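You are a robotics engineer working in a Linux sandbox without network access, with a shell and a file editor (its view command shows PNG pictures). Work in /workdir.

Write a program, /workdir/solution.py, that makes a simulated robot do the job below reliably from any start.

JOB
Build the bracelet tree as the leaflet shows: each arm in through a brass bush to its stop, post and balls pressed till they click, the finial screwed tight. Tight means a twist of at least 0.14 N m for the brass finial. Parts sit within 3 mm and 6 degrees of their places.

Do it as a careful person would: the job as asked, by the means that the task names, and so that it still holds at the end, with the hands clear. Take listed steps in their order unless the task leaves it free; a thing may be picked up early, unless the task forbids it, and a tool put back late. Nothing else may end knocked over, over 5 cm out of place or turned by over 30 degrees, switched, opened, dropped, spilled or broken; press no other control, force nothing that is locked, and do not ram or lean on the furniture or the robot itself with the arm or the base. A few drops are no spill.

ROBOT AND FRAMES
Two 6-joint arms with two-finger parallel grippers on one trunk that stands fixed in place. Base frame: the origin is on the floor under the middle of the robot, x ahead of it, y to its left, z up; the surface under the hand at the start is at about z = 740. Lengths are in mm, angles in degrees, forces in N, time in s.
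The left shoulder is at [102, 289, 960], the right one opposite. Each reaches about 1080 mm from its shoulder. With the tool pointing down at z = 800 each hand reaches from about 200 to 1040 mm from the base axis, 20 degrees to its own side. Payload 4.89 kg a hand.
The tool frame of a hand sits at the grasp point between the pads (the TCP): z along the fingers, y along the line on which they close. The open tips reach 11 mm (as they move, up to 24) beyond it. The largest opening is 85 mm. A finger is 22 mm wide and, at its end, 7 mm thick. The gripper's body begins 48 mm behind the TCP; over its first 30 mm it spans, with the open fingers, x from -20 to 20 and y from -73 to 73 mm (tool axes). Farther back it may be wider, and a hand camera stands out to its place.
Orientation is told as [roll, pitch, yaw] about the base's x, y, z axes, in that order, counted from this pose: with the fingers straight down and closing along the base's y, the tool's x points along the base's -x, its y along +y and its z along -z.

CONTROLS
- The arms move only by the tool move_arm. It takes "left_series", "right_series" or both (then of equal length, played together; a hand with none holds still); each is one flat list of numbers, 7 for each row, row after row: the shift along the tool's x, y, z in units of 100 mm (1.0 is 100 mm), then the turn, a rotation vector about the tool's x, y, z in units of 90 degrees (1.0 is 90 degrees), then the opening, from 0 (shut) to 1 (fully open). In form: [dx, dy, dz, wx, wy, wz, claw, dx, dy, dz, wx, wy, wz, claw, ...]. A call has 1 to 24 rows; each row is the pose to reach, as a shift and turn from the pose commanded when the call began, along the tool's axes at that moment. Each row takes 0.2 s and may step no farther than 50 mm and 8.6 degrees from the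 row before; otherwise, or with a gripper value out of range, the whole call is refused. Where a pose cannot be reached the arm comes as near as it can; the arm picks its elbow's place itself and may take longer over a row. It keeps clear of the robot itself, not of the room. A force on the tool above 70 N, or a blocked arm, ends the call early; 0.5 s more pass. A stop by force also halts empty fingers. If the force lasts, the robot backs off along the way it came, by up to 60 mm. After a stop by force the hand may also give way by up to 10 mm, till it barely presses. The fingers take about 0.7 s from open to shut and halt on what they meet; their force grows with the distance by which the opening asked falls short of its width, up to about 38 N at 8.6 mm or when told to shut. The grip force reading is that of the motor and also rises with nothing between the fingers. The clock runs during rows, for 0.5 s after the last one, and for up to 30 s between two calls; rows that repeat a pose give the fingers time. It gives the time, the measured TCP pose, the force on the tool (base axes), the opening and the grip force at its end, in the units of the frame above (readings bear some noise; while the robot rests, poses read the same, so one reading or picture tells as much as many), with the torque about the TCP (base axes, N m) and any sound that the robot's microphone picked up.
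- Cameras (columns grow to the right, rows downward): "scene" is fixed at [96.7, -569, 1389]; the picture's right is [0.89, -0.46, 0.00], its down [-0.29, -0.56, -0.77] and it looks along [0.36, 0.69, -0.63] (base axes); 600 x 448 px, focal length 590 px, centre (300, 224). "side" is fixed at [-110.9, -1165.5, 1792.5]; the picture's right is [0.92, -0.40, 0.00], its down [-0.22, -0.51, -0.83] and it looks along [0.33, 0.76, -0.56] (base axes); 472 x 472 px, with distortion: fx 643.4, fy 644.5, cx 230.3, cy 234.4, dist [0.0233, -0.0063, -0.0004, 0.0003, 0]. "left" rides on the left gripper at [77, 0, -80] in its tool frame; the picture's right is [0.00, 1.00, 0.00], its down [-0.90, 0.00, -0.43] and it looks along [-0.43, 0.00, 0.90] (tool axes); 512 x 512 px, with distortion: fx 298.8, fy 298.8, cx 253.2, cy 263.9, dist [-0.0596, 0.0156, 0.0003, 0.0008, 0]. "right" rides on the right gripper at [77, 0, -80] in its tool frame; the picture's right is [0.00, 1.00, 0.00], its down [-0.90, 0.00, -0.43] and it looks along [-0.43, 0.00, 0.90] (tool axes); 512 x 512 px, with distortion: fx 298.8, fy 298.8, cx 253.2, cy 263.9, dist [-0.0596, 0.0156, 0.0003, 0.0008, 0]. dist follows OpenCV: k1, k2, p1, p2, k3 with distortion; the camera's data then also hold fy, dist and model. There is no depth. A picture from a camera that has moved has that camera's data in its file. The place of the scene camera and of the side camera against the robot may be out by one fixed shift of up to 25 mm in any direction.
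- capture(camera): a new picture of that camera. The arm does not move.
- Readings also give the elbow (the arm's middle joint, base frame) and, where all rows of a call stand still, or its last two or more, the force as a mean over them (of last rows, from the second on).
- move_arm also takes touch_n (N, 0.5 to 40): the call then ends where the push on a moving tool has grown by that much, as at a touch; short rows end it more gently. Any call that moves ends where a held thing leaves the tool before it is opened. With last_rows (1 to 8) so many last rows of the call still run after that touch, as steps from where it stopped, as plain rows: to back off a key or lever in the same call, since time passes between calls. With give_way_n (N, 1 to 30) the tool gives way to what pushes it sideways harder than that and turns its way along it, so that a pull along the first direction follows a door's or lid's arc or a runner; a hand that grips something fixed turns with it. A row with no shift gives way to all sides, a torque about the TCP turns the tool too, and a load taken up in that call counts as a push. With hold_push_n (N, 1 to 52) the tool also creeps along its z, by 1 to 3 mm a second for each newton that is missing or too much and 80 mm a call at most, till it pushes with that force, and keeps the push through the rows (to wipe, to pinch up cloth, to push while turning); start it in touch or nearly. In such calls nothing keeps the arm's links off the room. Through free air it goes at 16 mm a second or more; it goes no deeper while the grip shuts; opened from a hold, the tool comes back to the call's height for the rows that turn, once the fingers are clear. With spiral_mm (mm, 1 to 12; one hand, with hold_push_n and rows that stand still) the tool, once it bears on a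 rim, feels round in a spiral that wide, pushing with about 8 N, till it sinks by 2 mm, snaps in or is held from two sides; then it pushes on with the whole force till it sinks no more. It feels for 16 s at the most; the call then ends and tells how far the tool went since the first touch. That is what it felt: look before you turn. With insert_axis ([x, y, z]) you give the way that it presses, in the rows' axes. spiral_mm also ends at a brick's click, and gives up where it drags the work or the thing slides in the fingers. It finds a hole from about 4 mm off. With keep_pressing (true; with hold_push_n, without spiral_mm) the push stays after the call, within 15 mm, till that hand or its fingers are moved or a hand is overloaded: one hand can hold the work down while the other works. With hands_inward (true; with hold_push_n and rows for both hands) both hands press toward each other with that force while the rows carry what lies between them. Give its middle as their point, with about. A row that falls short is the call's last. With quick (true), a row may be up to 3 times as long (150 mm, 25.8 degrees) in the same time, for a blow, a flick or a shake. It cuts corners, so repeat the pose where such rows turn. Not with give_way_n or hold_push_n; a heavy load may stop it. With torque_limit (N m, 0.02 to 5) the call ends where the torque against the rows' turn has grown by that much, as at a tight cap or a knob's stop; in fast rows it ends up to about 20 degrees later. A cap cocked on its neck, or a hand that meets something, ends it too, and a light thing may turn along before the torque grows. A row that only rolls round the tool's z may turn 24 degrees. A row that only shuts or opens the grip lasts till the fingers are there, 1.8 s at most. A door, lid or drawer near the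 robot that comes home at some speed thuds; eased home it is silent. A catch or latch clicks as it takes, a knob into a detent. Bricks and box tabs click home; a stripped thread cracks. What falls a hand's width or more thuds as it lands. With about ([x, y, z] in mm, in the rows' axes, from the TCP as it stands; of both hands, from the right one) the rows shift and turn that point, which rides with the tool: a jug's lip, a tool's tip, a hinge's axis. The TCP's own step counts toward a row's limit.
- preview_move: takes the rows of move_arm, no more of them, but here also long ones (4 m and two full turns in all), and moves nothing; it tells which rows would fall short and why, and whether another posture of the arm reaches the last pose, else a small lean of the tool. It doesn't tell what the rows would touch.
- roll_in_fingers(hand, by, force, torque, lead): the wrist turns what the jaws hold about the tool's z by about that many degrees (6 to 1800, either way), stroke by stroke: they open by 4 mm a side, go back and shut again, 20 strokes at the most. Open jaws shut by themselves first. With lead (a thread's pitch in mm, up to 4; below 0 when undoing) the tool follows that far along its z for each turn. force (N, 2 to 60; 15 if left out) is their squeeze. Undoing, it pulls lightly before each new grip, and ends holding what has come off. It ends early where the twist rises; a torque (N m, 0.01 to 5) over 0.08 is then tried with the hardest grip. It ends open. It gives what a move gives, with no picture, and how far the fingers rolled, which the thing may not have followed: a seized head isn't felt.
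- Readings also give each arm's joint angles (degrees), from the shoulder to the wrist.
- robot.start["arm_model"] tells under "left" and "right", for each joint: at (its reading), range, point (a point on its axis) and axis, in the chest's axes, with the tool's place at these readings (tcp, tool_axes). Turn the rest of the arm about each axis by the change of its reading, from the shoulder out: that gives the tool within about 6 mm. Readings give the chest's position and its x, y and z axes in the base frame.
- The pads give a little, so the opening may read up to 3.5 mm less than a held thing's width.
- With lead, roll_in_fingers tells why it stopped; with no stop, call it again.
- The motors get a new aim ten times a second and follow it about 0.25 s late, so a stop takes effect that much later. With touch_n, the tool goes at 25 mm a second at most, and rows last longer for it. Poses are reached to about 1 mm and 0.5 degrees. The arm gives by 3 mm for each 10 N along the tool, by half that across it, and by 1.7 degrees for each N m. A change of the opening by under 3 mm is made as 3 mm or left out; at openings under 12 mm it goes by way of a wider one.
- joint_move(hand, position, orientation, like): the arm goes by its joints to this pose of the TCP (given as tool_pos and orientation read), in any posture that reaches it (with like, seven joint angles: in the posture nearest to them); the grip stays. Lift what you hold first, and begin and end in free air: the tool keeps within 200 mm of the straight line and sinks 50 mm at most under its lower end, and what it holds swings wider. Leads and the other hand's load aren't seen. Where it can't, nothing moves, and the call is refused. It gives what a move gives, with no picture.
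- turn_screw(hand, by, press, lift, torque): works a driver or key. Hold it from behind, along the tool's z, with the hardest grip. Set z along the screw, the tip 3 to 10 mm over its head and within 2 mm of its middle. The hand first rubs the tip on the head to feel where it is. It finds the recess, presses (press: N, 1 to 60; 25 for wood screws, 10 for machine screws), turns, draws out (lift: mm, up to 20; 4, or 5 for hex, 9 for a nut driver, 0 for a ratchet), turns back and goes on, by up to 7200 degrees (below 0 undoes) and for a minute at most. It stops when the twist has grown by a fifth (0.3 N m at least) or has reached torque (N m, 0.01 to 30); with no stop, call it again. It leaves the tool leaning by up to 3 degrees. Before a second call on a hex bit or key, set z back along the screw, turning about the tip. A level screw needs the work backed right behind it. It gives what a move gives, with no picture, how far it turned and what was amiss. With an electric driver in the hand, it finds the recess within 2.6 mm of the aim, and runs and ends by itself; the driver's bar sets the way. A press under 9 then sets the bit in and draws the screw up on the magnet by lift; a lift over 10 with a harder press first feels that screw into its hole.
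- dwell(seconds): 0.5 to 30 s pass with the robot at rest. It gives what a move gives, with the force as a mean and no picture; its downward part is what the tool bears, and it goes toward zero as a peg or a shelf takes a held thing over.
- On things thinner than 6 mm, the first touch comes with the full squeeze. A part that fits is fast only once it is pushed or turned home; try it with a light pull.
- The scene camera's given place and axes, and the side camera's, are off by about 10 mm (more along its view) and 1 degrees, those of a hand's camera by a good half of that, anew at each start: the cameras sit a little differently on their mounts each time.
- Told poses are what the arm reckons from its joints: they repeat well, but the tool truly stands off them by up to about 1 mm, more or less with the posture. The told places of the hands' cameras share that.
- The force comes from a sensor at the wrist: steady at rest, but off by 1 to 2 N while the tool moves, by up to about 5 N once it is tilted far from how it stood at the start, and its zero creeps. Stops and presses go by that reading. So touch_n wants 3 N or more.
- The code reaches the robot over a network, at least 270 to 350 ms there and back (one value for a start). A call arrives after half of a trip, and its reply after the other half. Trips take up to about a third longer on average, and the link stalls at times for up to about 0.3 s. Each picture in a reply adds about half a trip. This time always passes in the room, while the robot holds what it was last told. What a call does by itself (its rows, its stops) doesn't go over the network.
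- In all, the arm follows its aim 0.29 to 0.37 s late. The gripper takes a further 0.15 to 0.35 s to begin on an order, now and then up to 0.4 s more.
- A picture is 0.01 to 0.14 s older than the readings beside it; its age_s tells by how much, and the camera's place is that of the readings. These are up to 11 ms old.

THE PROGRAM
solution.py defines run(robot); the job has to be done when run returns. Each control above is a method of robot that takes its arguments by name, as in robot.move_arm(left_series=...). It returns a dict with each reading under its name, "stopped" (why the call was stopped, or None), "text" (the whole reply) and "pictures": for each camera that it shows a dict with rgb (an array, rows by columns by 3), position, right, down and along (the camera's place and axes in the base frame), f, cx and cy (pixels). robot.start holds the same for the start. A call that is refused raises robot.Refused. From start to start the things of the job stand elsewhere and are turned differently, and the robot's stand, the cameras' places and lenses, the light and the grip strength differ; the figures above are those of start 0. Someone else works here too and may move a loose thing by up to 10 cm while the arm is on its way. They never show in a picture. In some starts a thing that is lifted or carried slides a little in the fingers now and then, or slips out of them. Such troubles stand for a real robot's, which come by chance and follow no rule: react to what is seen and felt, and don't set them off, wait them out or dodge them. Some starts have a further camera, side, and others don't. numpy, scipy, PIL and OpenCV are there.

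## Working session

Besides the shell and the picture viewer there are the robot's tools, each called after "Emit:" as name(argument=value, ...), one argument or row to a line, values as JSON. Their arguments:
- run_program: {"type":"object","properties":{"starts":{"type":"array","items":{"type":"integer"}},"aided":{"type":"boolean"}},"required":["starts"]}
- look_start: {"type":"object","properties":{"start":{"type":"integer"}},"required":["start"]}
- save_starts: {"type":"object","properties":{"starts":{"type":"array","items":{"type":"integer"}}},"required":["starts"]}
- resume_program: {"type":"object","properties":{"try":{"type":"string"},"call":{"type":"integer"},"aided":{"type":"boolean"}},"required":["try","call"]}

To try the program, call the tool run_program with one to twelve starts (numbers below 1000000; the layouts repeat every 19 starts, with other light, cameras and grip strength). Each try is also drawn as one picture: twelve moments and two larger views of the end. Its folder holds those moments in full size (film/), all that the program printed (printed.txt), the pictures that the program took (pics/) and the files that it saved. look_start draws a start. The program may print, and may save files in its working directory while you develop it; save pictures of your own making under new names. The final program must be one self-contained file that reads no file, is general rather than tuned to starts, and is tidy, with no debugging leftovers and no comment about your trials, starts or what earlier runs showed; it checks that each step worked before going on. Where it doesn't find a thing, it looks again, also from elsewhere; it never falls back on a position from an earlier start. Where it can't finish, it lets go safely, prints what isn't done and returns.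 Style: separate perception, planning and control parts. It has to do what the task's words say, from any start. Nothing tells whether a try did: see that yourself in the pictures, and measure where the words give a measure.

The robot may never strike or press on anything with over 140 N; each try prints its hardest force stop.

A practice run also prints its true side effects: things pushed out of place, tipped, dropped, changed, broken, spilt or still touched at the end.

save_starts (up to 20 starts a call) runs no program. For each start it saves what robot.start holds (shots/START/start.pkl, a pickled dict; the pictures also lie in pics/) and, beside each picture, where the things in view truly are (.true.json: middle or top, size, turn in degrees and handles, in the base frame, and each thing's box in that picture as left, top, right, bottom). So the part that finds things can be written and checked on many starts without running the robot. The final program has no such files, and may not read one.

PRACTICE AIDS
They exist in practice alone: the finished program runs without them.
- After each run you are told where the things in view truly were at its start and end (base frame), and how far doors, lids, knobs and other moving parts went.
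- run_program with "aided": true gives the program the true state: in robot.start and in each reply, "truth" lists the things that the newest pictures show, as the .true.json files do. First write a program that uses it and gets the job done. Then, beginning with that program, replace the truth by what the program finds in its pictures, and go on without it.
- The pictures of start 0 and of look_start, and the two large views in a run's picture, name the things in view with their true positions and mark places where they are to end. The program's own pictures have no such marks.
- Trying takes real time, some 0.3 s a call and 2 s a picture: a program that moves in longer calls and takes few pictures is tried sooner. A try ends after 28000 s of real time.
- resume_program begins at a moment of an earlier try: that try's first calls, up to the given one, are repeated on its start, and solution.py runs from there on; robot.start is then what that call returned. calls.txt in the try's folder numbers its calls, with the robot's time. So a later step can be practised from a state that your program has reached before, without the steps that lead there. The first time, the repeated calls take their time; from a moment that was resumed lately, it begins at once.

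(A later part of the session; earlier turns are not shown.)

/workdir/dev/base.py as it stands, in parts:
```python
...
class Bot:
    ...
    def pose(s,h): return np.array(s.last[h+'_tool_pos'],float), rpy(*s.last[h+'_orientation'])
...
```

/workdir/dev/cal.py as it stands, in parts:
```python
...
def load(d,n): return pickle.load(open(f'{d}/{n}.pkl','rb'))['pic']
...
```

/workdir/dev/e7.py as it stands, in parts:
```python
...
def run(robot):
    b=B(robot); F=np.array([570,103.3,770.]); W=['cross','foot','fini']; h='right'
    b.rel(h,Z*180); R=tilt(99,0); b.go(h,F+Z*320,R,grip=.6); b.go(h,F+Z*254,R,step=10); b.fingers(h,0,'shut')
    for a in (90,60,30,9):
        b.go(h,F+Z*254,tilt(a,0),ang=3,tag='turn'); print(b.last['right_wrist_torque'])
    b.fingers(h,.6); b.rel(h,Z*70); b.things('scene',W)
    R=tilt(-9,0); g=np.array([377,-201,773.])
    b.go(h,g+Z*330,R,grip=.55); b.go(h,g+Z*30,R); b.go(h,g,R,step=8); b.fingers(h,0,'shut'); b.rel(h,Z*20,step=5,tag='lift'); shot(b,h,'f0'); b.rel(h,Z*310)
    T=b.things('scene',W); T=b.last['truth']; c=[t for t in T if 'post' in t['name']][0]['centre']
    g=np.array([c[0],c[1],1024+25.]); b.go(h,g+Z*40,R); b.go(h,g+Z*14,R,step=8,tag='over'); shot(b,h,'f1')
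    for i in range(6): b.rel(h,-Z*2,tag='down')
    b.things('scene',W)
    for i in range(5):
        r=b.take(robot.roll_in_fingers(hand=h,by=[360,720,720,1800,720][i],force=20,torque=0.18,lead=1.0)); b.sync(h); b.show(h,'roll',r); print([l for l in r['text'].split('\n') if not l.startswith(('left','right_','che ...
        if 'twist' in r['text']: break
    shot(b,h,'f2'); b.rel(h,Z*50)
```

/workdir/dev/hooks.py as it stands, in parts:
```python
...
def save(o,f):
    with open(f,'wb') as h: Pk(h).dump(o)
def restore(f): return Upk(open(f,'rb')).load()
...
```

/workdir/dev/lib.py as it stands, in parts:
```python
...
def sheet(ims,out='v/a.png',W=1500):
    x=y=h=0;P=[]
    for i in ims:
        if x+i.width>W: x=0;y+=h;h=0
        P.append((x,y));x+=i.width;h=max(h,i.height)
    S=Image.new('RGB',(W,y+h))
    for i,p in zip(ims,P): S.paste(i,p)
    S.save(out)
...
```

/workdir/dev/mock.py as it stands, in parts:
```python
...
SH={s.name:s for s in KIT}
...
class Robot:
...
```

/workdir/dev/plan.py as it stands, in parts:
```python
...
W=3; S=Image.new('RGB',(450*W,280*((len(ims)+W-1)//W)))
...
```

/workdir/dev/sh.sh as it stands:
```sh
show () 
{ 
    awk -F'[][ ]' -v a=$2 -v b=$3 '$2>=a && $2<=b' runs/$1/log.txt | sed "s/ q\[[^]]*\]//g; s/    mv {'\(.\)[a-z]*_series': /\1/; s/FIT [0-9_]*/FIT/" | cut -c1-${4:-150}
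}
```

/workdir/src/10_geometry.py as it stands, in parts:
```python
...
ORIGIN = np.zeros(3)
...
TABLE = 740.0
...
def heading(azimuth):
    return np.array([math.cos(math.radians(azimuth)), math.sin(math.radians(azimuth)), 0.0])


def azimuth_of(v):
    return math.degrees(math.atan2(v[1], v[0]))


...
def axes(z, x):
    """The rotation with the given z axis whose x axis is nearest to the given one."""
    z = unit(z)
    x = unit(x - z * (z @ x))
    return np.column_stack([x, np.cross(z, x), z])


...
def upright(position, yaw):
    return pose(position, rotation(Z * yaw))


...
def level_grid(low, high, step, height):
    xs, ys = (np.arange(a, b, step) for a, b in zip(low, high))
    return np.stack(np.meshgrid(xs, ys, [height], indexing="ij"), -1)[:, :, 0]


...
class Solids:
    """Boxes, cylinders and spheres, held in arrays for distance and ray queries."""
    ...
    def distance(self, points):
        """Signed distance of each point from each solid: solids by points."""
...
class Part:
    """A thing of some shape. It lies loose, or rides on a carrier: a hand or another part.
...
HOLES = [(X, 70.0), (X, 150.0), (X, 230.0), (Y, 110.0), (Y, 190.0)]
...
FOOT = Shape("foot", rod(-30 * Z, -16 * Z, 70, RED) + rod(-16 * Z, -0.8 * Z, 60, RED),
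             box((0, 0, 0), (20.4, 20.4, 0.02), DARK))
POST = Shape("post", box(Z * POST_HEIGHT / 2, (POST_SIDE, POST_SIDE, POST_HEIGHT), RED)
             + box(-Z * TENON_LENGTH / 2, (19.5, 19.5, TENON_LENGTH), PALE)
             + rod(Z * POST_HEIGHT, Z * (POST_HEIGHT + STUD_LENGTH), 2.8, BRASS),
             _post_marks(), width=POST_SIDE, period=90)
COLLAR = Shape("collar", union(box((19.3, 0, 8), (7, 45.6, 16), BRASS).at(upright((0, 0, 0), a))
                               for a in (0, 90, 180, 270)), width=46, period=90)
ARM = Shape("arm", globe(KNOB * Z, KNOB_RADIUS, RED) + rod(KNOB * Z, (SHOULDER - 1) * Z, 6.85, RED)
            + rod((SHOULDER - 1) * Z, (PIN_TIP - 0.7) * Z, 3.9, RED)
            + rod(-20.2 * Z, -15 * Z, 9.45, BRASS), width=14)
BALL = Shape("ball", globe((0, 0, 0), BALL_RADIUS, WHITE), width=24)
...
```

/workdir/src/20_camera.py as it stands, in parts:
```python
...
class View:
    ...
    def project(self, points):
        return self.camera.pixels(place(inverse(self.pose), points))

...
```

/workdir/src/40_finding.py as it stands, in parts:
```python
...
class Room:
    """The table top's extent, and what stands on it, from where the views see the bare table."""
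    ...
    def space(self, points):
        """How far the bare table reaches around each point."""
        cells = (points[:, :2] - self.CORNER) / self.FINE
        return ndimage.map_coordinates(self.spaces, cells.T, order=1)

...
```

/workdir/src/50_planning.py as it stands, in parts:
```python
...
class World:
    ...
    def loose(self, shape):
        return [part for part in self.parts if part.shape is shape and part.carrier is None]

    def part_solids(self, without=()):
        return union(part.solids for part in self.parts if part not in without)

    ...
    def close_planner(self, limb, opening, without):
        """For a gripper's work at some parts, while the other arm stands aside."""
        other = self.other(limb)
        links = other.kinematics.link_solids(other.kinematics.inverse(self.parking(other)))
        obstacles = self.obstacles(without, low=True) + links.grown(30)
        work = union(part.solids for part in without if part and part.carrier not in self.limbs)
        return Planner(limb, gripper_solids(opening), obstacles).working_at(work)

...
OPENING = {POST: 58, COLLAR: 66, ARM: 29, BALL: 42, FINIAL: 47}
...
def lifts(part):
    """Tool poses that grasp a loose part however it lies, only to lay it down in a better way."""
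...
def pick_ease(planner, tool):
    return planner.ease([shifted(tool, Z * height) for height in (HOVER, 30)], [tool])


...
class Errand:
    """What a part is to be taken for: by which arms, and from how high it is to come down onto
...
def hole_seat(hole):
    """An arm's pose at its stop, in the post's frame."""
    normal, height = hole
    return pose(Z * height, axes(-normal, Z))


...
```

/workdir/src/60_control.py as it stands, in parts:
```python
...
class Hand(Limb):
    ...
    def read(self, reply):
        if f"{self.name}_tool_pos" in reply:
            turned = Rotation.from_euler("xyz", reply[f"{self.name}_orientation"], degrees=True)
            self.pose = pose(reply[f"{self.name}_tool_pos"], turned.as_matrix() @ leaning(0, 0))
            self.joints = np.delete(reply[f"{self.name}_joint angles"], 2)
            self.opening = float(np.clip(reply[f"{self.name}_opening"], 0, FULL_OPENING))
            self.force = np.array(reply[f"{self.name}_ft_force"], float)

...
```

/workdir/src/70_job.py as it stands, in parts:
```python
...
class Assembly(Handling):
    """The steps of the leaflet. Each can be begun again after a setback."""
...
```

```bash
cd /workdir && . dev/sh.sh; show 030_start37 1058 1135 175 | grep -v "[lr][12][0-9]}" | cut -c1-190; echo; grep -n "roll_in\|FIT.*finial" runs/030_start3[0-5]/log.txt runs/030_start47/log.txt | sed "s/ q\[[^]]*\]//g; s/runs.030_start//; s/.log.txt:[0-9]*://; s/'hand': //; s/'force': 20, //; s/roll_in_fingers//; s/turn \[[^]]*\]//" | cut -c1-200
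```

```text
[1058 1934s] l5} [ 330.3   78.7 1090.4] F[-1.9 -2.2 -1. ] o85.0   
[1061 1939s] FIT post s0.61 n378 moved [ 0.27 -0.42  0.14] turn [-0.01 -0.04 -0.45] err [-0.07  0.22  0.14] yaw -91.0 tilt 0
[1061 1939s] FIT finial s0.81 n118 moved [-0.11 -0.1   1.46] turn [ 0.15 -1.15 -0.  ] err [0.23 1.32 0.25] yaw -29.0 tilt 0
[1062 1941s] r3} [ 342.4   10.5 1060.1] F[-0.1 -0.2 -0.7] o27.2   
[1063 1942s] r2} [ 342.8   11.6 1060. ] F[-0.2 -0.4 -0.5] o27.2   
[1064 1944s] r3} [ 342.8   11.6 1059.9] F[-0.2 -0.3 -0.4] o27.2   
[1065 1945s] r3} [ 342.8   11.5 1058.7] F[-0.2 -0.3 -0.4] o27.2   
[1066 1947s] r3} [ 342.9   11.5 1057.6] F[-0.5  0.1 -0.4] o27.2   
[1067 1948s] r3} [ 342.9   11.5 1057.7] F[-0.4  0.1 -0.4] o27.2   
[1068 1950s] r3} [ 342.5   11.6 1055.5] F[-0.8 -1.3 -0.9] o26.9   
[1069 1952s] r3} [ 342.5   11.6 1055.5] F[-0.8 -1.5 -0.9] o26.9   
[1070 1953s] r3} [ 342.5   11.5 1055.5] F[-0.7 -0.8  2.7] o26.9   
[1071 2019s]     roll_in_fingers {'hand': 'right', 'force': 20, 'by': 1080, 'torque': 0.2, 'lead': 1.0} [ 342.1   10.6 1053. ] F[-0.4  0.  -0.4] o41.1   
[1072 2085s]     roll_in_fingers {'hand': 'right', 'force': 20, 'by': 1080, 'torque': 0.2, 'lead': 1.0} [ 342.1   10.3 1051.5] F[-0.4  0.  -0.5] o41.1   
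[1073 2120s]     roll_in_fingers {'hand': 'right', 'force': 20, 'by': 1080, 'torque': 0.2, 'lead': 1.0} [ 342.    10.1 1051.6] F[-0.1 -0.1 -0.7] o41.1 the twist at the wrist r
[1074 2122s] r7} [ 341.9   10.3 1141.4] F[-0.3  0.4 -0.9] o41.1   
[1078 2130s] r2} [ 330.3 -560.1 1170. ] F[-0.1 -0.1  0.1] o41.1   
[1088 2147s] l2} [ 255.   134.9 1148.9] F[-0.7 -0.9 -0.7] o85.0   
[1091 2163s] l9} [ 344.    25.7 1121.9] F[-0.7 -0.6 -0.3] o85.0   
[1096 2170s] l3} [ 326.9    4.9 1122.4] F[-0.6 -0.7 -0.8] o85.0   
[1097 2170s] FIT post s0.81 n173 moved [ 0.08  0.08 -0.27] turn [ 0.01 -0.03  0.31] err [-0.26  0.41 -0.27] yaw -94.0 tilt 0
[1097 2170s] FIT finial s0.84 n174 moved [ 0.3  -0.11  1.75] turn [-1.45  0.03  0.  ] err [-0.13  0.16  1.25] yaw -18.0 tilt 0
[1097 2170s] setback: the finial isn't screwed down
[1098 2172s] r3} [ 330.3 -560.1 1170.1] F[-0.3  0.  -0.1] o52.0   
[1103 2184s] FIT post s0.93 n56 moved [ 0.11  0.77 -0.22] turn [-0.03 -0.01 -0.44] err [-0.04  1.12 -0.22] yaw -94.0 tilt 0
[1104 2187s] r3} [ 341.2    9.9 1101. ] F[-0.2  0.   0.2] o47.3   
[1105 2188s] r3} [ 341.6   10.8 1070.4] F[-0.4 -0.5 -0.4] o47.3   
[1106 2190s] r3} [ 341.5   11.  1051.2] F[-0.5 -0.2  0.7] o47.3   
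[1107 2191s] r2} [ 341.5   11.  1051.2] F[-0.5 -0.2  0.5] o47.3   
[1108 2193s] r2} [ 341.6   11.  1052.4] F[-0.5 -0.1  0. ] o47.3   
[1109 2240s]     roll_in_fingers {'hand': 'right', 'force': 20, 'by': -360, 'lead': -1.0} [ 341.7   10.3 1053.9] F[-0.3 -0.1 -0.1] o41.1   
[1110 2242s] r3} [ 341.7   10.3 1053.9] F[-0.5  0.  -0.4] o26.9   
[1111 2244s] r3} [ 341.7   10.3 1053.9] F[-0.6  0.  -0.2] o26.9   
[1112 2245s] r3} [ 341.7   10.3 1053.9] F[-0.5 -0.3  2.3] o26.9   
[1113 2247s] r3} [ 341.8   10.4 1053.9] F[-1.  -0.5  4.6] o26.9   
[1114 2276s]     roll_in_fingers {'hand': 'right', 'force': 20, 'by': 1080, 'torque': 0.2, 'lead': 1.0} [ 341.8   10.3 1052.8] F[-0.3  0.2 -0.5] o40.8 the twist at the wrist r
[1115 2278s] r7} [ 341.6    9.9 1143.4] F[-0.3 -0.1 -0.6] o40.8   
[1119 2286s] r3} [ 330.1 -559.4 1169.7] F[-0.9 -0.8 -0.4] o40.8   
[1130 2316s] l9} [ 344.9   25.6 1122.3] F[-0.9 -0.9 -0.3] o85.0   
[1134 2322s] FIT post s0.72 n202 moved [ 0.1   0.14 -0.31] turn [ 0.02 -0.05  0.48] err [-0.33  0.33 -0.31] yaw -98.0 tilt 0
[1134 2322s] FIT finial s0.80 n173 moved [ 0.11 -0.21  1.66] turn [-0.62  0.68 -0.  ] err [-0.34 -0.06  1.16] yaw -26.0 tilt 0
[1134 2322s] STEP 16 last look

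30[1062 1974s] FIT 1062_043 finial s0.78 n65 moved [ 2.53 -0.79 -0.67]  err [ 1.33 -1.38 -1.64] yaw -108.0 tilt 0
30[1083 2022s] FIT 1083_044 finial s0.82 n126 moved [-0.57 -0.59  1.63]  err [ 0.46  0.15 -0.31] yaw -45.0 tilt 0
30[1093 2103s]      {'right', 'by': 1080, 'torque': 0.2, 'lead': 1.0} [ 478.2   46.4 1051.8] F[-0.4 -1.1  0.9] o41.9   
30[1094 2169s]      {'right', 'by': 1080, 'torque': 0.2, 'lead': 1.0} [ 477.9   46.4 1049.7] F[ 0.2 -0.9  0.5] o40.9   
30[1095 2204s]      {'right', 'by': 1080, 'torque': 0.2, 'lead': 1.0} [ 478.5   46.4 1048.8] F[-1.  -1.5  0.9] o40.9 the twist at the wrist rose to the torque asked for  
30[1119 2256s] FIT 1119_045 finial s0.92 n173 moved [ 0.21 -0.12  1.5 ]  err [0.28 0.1  1.  ] yaw -45.0 tilt 0
31[1025 1761s] FIT 1025_044 finial s0.94 n65 moved [ 0.63  0.41 -1.19]  err [ 1.03 -0.7  -1.48] yaw -103.0 tilt 0
31[1053 1815s] FIT 1053_045 finial s0.93 n126 moved [-0.05 -0.45  2.02]  err [ 0.21 -0.12  0.74] yaw -39.0 tilt 0
31[1066 1898s]      {'right', 'by': 1080, 'torque': 0.2, 'lead': 1.0} [ 499.8  -54.  1052.8] F[ 0.4 -0.8 -1. ] o41.2   
31[1067 1962s]      {'right', 'by': 1080, 'torque': 0.2, 'lead': 1.0} [ 499.4  -55.2 1050.8] F[ 0.6 -0.7 -0.5] o41.2   
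31[1068 1996s]      {'right', 'by': 1080, 'torque': 0.2, 'lead': 1.0} [ 499.8  -55.  1050.9] F[ 0.3 -0.2 -1. ] o41.2 the twist at the wrist rose to the torque asked for  
31[1089 2042s] FIT 1089_046 finial s0.93 n176 moved [ 0.1  -0.28  1.65]  err [ 0.36 -0.38  1.15] yaw -37.0 tilt 0
32[1058 1924s] FIT 1058_045 finial s0.86 n64 moved [-0.91  0.78 -1.41]  err [-0.59  0.87 -2.44] yaw -86.0 tilt 0
32[1087 1976s] FIT 1087_046 finial s0.96 n71 moved [ 0.22  0.52 -2.75]  err [0.47 0.08 0.18] yaw -144.0 tilt 0
32[1107 2012s] FIT 1107_047 finial s0.84 n101 moved [ 0.09 -0.28  0.57]  err [ 0.07 -0.16  0.88] yaw -119.0 tilt 2
32[1115 2089s]      {'right', 'by': 1080, 'torque': 0.2, 'lead': 1.0} [ 517.1   40.2 1054.5] F[ 0.2 -0.9  1.6] o42.2   
32[1116 2153s]      {'right', 'by': 1080, 'torque': 0.2, 'lead': 1.0} [ 517.3   40.5 1052.6] F[ 0.1 -1.   1.2] o42.2   
32[1117 2188s]      {'right', 'by': 1080, 'torque': 0.2, 'lead': 1.0} [ 517.6   40.6 1052.5] F[ 0.4 -1.   1.7] o42.2 the twist at the wrist rose to the torque asked for  
32[1137 2234s] FIT 1137_048 finial s0.88 n169 moved [-0.45 -0.21  1.59]  err [0.53 0.46 1.09] yaw -112.0 tilt 0
33[1414 2491s] FIT 1414_054 finial s0.80 n65 moved [ 0.71 -0.18 -0.85]  err [ 1.3   0.11 -1.33] yaw -92.0 tilt 0
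33[1433 2536s] FIT 1433_055 finial s0.81 n122 moved [-0.1  -0.54  1.63]  err [ 0.08 -0.68  0.3 ] yaw -48.0 tilt 0
33[1442 2613s]      {'right', 'by': 1080, 'torque': 0.2, 'lead': 1.0} [ 487.    44.5 1053.6] F[0.6 0.5 1.2] o42.0   
33[1443 2676s]      {'right', 'by': 1080, 'torque': 0.2, 'lead': 1.0} [ 486.8   44.5 1051.3] F[ 0.6 -0.2  0.9] o42.8   
33[1444 2711s]      {'right', 'by': 1080, 'torque': 0.2, 'lead': 1.0} [ 486.4   44.4 1050.4] F[0.6 1.  1. ] o42.0 the twist at the wrist rose to the torque asked for  
33[1466 2758s] FIT 1466_056 finial s0.95 n178 moved [ 0.09 -0.31  1.99]  err [-0.31 -0.31  1.49] yaw -51.0 tilt 0
33[1482 2830s]      {'right', 'by': -360, 'lead': -1.0} [ 486.1   43.7 1053.5] F[-0.3 -0.4  0.8] o42.0   
33[1487 2865s]      {'right', 'by': 1080, 'torque': 0.2, 'lead': 1.0} [ 485.6   43.5 1052.3] F[0.9 0.1 1. ] o40.8 the twist at the wrist rose to the torque asked for  
33[1511 2914s] FIT 1511_058 finial s0.88 n167 moved [ 0.18 -0.44  0.58]  err [-0.5  -0.97  0.08] yaw -54.0 tilt 0
35[1108 1982s] FIT 1108_042 finial s0.92 n65 moved [ 1.21 -3.72 -1.32]  err [ 0.29 -0.68 -0.04] yaw -92.0 tilt 0
35[1134 2030s] FIT 1134_043 finial s0.89 n131 moved [ 0.37  0.97 -0.95]  err [ 0.98 -0.14  1.  ] yaw -92.0 tilt 0
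35[1146 2113s]      {'left', 'by': 1080, 'torque': 0.2, 'lead': 1.0} [ 428.2  129.4 1055.5] F[-2.   0.  -0.3] o41.1   
35[1147 2178s]      {'left', 'by': 1080, 'torque': 0.2, 'lead': 1.0} [ 428.2  129.8 1053.7] F[-1.3 -0.7 -0.2] o41.1   
35[1148 2214s]      {'left', 'by': 1080, 'torque': 0.2, 'lead': 1.0} [ 428.3  130.2 1053.2] F[-2.3 -1.2  0.1] o40.8 the twist at the wrist rose to the torque asked for  
35[1169 2261s] FIT 1169_044 finial s0.94 n172 moved [ 0.23 -0.41  1.64]  err [ 0.28 -0.17  1.14] yaw -101.0 tilt 0
47[1062 1954s] FIT 1062_042 finial s0.82 n65 moved [ 0.92 -0.13 -1.25]  err [ 1.77 -0.04 -0.02] yaw -97.0 tilt 0
47[1082 1991s] FIT 1082_043 finial s0.86 n112 moved [0.89 0.29 0.59]  err [1.38 0.89 0.87] yaw -54.0 tilt 0
47[1093 2074s]      {'right', 'by': 1080, 'torque': 0.2, 'lead': 1.0} [ 459.1   79.3 1053.9] F[ 0.7 -0.6  0.4] o41.2   
47[1094 2138s]      {'right', 'by': 1080, 'torque': 0.2, 'lead': 1.0} [ 459.3   79.7 1052.1] F[ 0.5 -0.3 -0.2] o41.2   
47[1095 2173s]      {'right', 'by': 1080, 'torque': 0.2, 'lead': 1.0} [ 458.5   78.9 1050.8] F[ 0.5 -0.8 -0.2] o41.2 the twist at the wrist rose to the torque asked for  
47[1117 2221s] FIT 1117_044 finial s0.95 n178 moved [-0.14 -0.04  1.69]  err [ 1.11 -0.33  1.19] yaw -58.0 tilt 0
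```

```bash
cd /workdir && cat > /tmp/t.py <<'E'
exec(open('/workdir/dev/lib.py').read())
R='runs/030_start36'
S,V,F,_=restore(R+'/fit_0865_029_ball.pkl'); c=S[0].pose[:3,3]; print(c)
ims=[]
for v in V:
    im=Image.fromarray(v.rgb); d=ImageDraw.Draw(im); p=v.project(c); d.ellipse([p[0]-5,p[1]-5,p[0]+5,p[1]+5],outline=(255,0,0)); ims.append(im.rotate(180).resize((400,400)))
im=Image.open('shots/17/pics/'+sorted(f for f in os.listdir('shots/17/pics') if f.endswith('scene.png'))[0]).convert('RGB').crop((300,100,600,400)).resize((400,400),Image.BICUBIC); ims.append(im)
sheet(ims,W=1200)
E
python3 /tmp/t.py; python3 - <<'E'
import json,glob
for f in glob.glob('/workdir/shots/17/pics/*scene.true.json'):
    j=json.load(open(f)); T=j['things'] if isinstance(j,dict) else j
    for t in T:
        if 'leaf' in t['name'] or 'lamp' in t['name'] or 'board' in t['name']: print(t)
E
```

```text
[587.67  68.74 762.24]
{'name': 'arm rest board', 'centre': [356.0, 325.0, 752.0], 'size': [220.0, 140.0, 25.0], 'yaw': -88.0, 'tilt': 0, 'foot_top_z': [740.0, 765.0], 'box': [204, 170, 279, 230]}
{'name': 'leaflet', 'centre': [674.0, -36.0, 873.0], 'size': [420.0, 193.0, 265.0], 'yaw': -93.0, 'tilt': 0, 'foot_top_z': [740.0, 1005.0], 'box': [328, 120, 463, 297]}
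```

View /workdir/v/a.png

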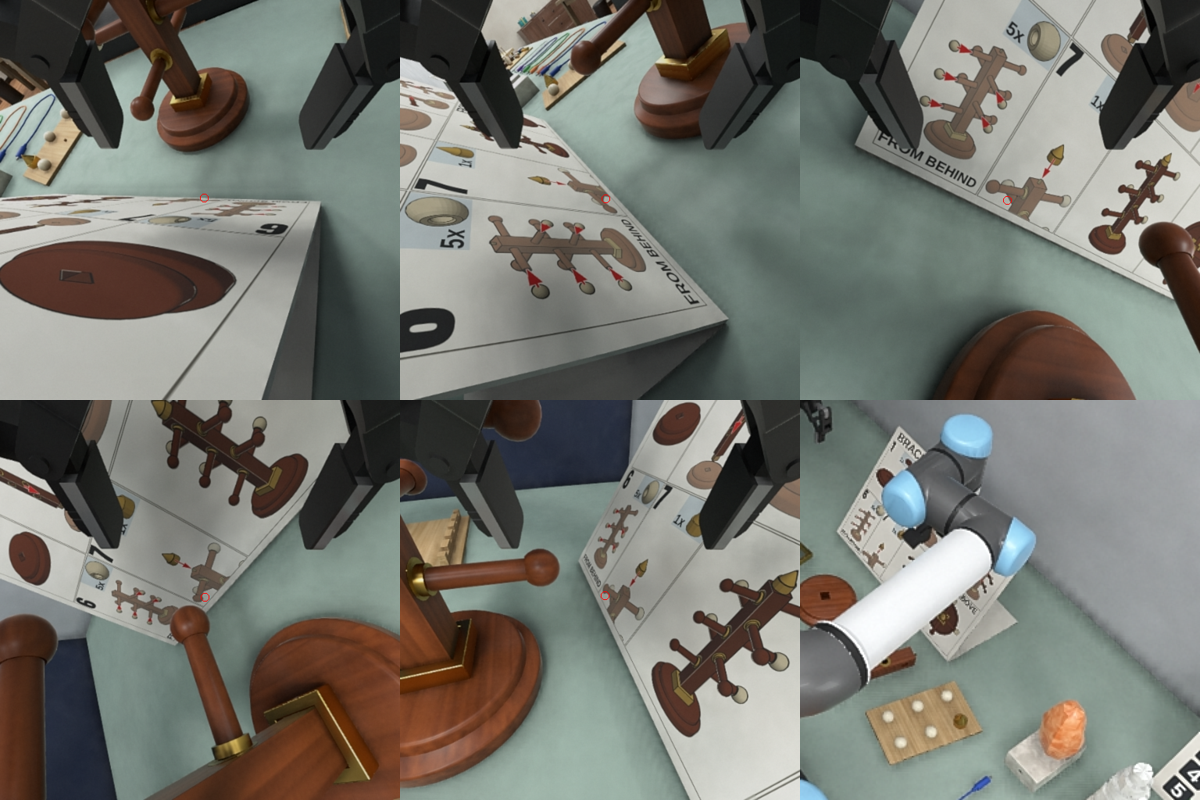

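```bash
cd /workdir && cat dev/plan.py; cat > dev/reachmap.py <<'E'
"""where can a fallen ball be lifted: python3 dev/reachmap.py LAYOUTS"""
import sys; A_=sys.argv; sys.argv=['x']
exec(open('/workdir/dev/mock.py').read().split("def trial")[0])
from PIL import Image,ImageDraw
import json
ims=[]
for st in eval(A_[1]):
    L=pickle.load(open(f'/workdir/lay/{st}.pkl','rb')); R=ROBOT=Robot(L); A=R.A=Assembly(R); W=A.world
    W.room=Room.__new__(Room); W.room.spaces,W.room.low,W.room.high=L['spaces'],L['low'],L['high']
    W.furniture=Solids(*L['room']); W.parts=[Part(SH[n],p) for n,p in L['parts']]; A.sight.leaflet=L['leaflet']
    foot,post,ball=W.loose(FOOT)[0],W.loose(POST)[0],W.loose(BALL)[0]; post.pose=foot.pose@upright(ORIGIN,90-azimuth_of(foot.pose[:3,0]))
    for a,h in zip(W.loose(ARM),HOLES): a.pose=post.pose@hole_seat(h)
    W.loose(COLLAR)[0].pose=post.pose
    k=0.55; P=lambda p:((800-p[1])*k,(1000-p[0])*k)
    im=Image.new('RGB',(int(1600*k),int(850*k)),'white'); d=ImageDraw.Draw(im)
    g=level_grid((150,-800),(1000,800),5,TABLE).reshape(-1,3)
    sp=W.room.space(g); fd=W.furniture.distance(g+10*Z).min(0); pd=W.part_solids().distance(g+10*Z).min(0)
    for p,s,f,q in zip(g,sp,fd,pd):
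        x,y=P(p); d.rectangle([x-2,y-2,x+2,y+2],fill=(150,80,40) if q<0 else ((120,120,200) if s<=0 else (170,170,255)) if f<0 else (200,230,200) if s>0 else (235,235,235))
    E=Errand(W,BALL,A.hands)
    for p in level_grid(W.room.low+13,W.room.high-10,36,TABLE+11).reshape(-1,3):
        if abs(p[1])>700 or W.room.space(p[None])[0]<9 or W.part_solids([ball]).distance(p[None]).min()<12: continue
        ball.pose=pose(p,axes(heading(40)+Z*.58,X)); ok=False
        for limb in W.limbs:
            pk=W.close_planner(limb,OPENING[BALL],[ball])
            ok=ok or any(pick_ease(pk,t)>2 for t in lifts(ball))
        x,y=P(p); d.ellipse([x-3,y-3,x+3,y+3],fill=(0,120,0) if ok else (255,0,0))
    d.text((5,5),str(st),fill=0); ims.append(im)
S=Image.new('RGB',(ims[0].width*2,ims[0].height*((len(ims)+1)//2)))
for i,m in enumerate(ims): S.paste(m,(i%2*m.width,i//2*m.height))
S.save('/workdir/v/a.png')
E
export OMP_NUM_THREADS=1; time python3 dev/reachmap.py "[17,2,6,9]"; python3 - <<'E'
import pickle,json,glob,numpy as np
np.set_printoptions(precision=1,suppress=True)
for st in range(19):
    L=pickle.load(open(f'/workdir/lay/{st}.pkl','rb'))['leaflet']
    for f in glob.glob(f'/workdir/shots/{st}/pics/*.true.json'):
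        j=json.load(open(f)); T=[t for t in (j['things'] if isinstance(j,dict) else j) if t['name']=='leaflet']
        if T:
            print(st,(L[:3,3]-T[0]['centre'])@L[:3,:3],round(np.degrees(np.arctan2(L[1,0],L[0,0])),1),T[0]['yaw'],T[0]['size'],round(L[2,2],3)); break
E
```

```text
"""top view of layouts: python3 dev/plan.py [13,1]"""
import sys; sts=eval(sys.argv[1]); sys.argv=['x']
exec(open('/workdir/dev/mock.py').read().split("if __name__")[0])
from PIL import Image, ImageDraw
ims=[]
for st in sts:
    L=pickle.load(open(f'/workdir/lay/{st}.pkl','rb')); S=Solids(*L['room'])+union(SH[n].solids.at(p) for n,p in L['parts'])
    g=level_grid((0,-800),(1120,1000),4,TABLE); r,c=S.first_hit(Z*1e5+X*500,unit(g.reshape(-1,3)-Z*1e5-X*500))
    h=np.clip(1e5-r-TABLE,0,300).reshape(g.shape[:2]); c=c.reshape(g.shape[:2])
    im=np.stack([np.where(c==OTHER,h*.8,255),np.where(h>0,60+h*.5,20),np.where(h>0,120,20)],-1).astype(np.uint8)[::-1,::-1]
    im=Image.fromarray(im); ImageDraw.Draw(im).text((2,2),str(st)); ims.append(im)
W=3; S=Image.new('RGB',(450*W,280*((len(ims)+W-1)//W)))
for i,im in enumerate(ims): S.paste(im,(450*(i%W),280*(i//W)))
S.save('v/a.png')
0 [ -1.1 -10.   19.5] -90.2 -90.0 [420.0, 193.0, 265.0] 0.498
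2 [ -0.6 -10.2  19.6] -95.9 -96.0 [420.0, 193.0, 265.0] 0.501
3 [ -3.8 -10.2  19.6] -90.8 -91.0 [420.0, 193.0, 265.0] 0.501
4 [ -1.  -10.1  19.6] -81.5 -81.0 [420.0, 193.0, 265.0] 0.501
5 [ 0.3 -9.9 19.2] -93.4 -93.0 [420.0, 193.0, 265.0] 0.499
6 [  0.7 -10.3  20. ] -94.2 -94.0 [420.0, 193.0, 265.0] 0.499
7 [-0.9 -9.9 19.2] -96.7 -97.0 [420.0, 193.0, 265.0] 0.5
8 [ 0.6 -9.8 18.8] -94.0 -94.0 [420.0, 193.0, 265.0] 0.502
10 [ -0.7 -10.1  19.5] -91.9 -92.0 [420.0, 193.0, 265.0] 0.499
11 [ -1.8 -10.4  19.8] -85.7 -86.0 [420.0, 193.0, 265.0] 0.502
14 [  0.7 -10.5  20. ] -101.3 -101.0 [420.0, 193.0, 265.0] 0.502
15 [ -1.7 -10.3  19.9] -78.6 -79.0 [420.0, 193.0, 265.0] 0.5
16 [ -0.1 -10.6  20.2] -92.2 -92.0 [420.0, 193.0, 265.0] 0.504
17 [ -0.  -10.4  20. ] -92.8 -93.0 [420.0, 193.0, 265.0] 0.502
18 [-0.3 -9.9 19.2] -92.7 -93.0 [420.0, 193.0, 265.0] 0.498
real	3m9.611s
user	3m7.964s
sys	0m1.603s
```

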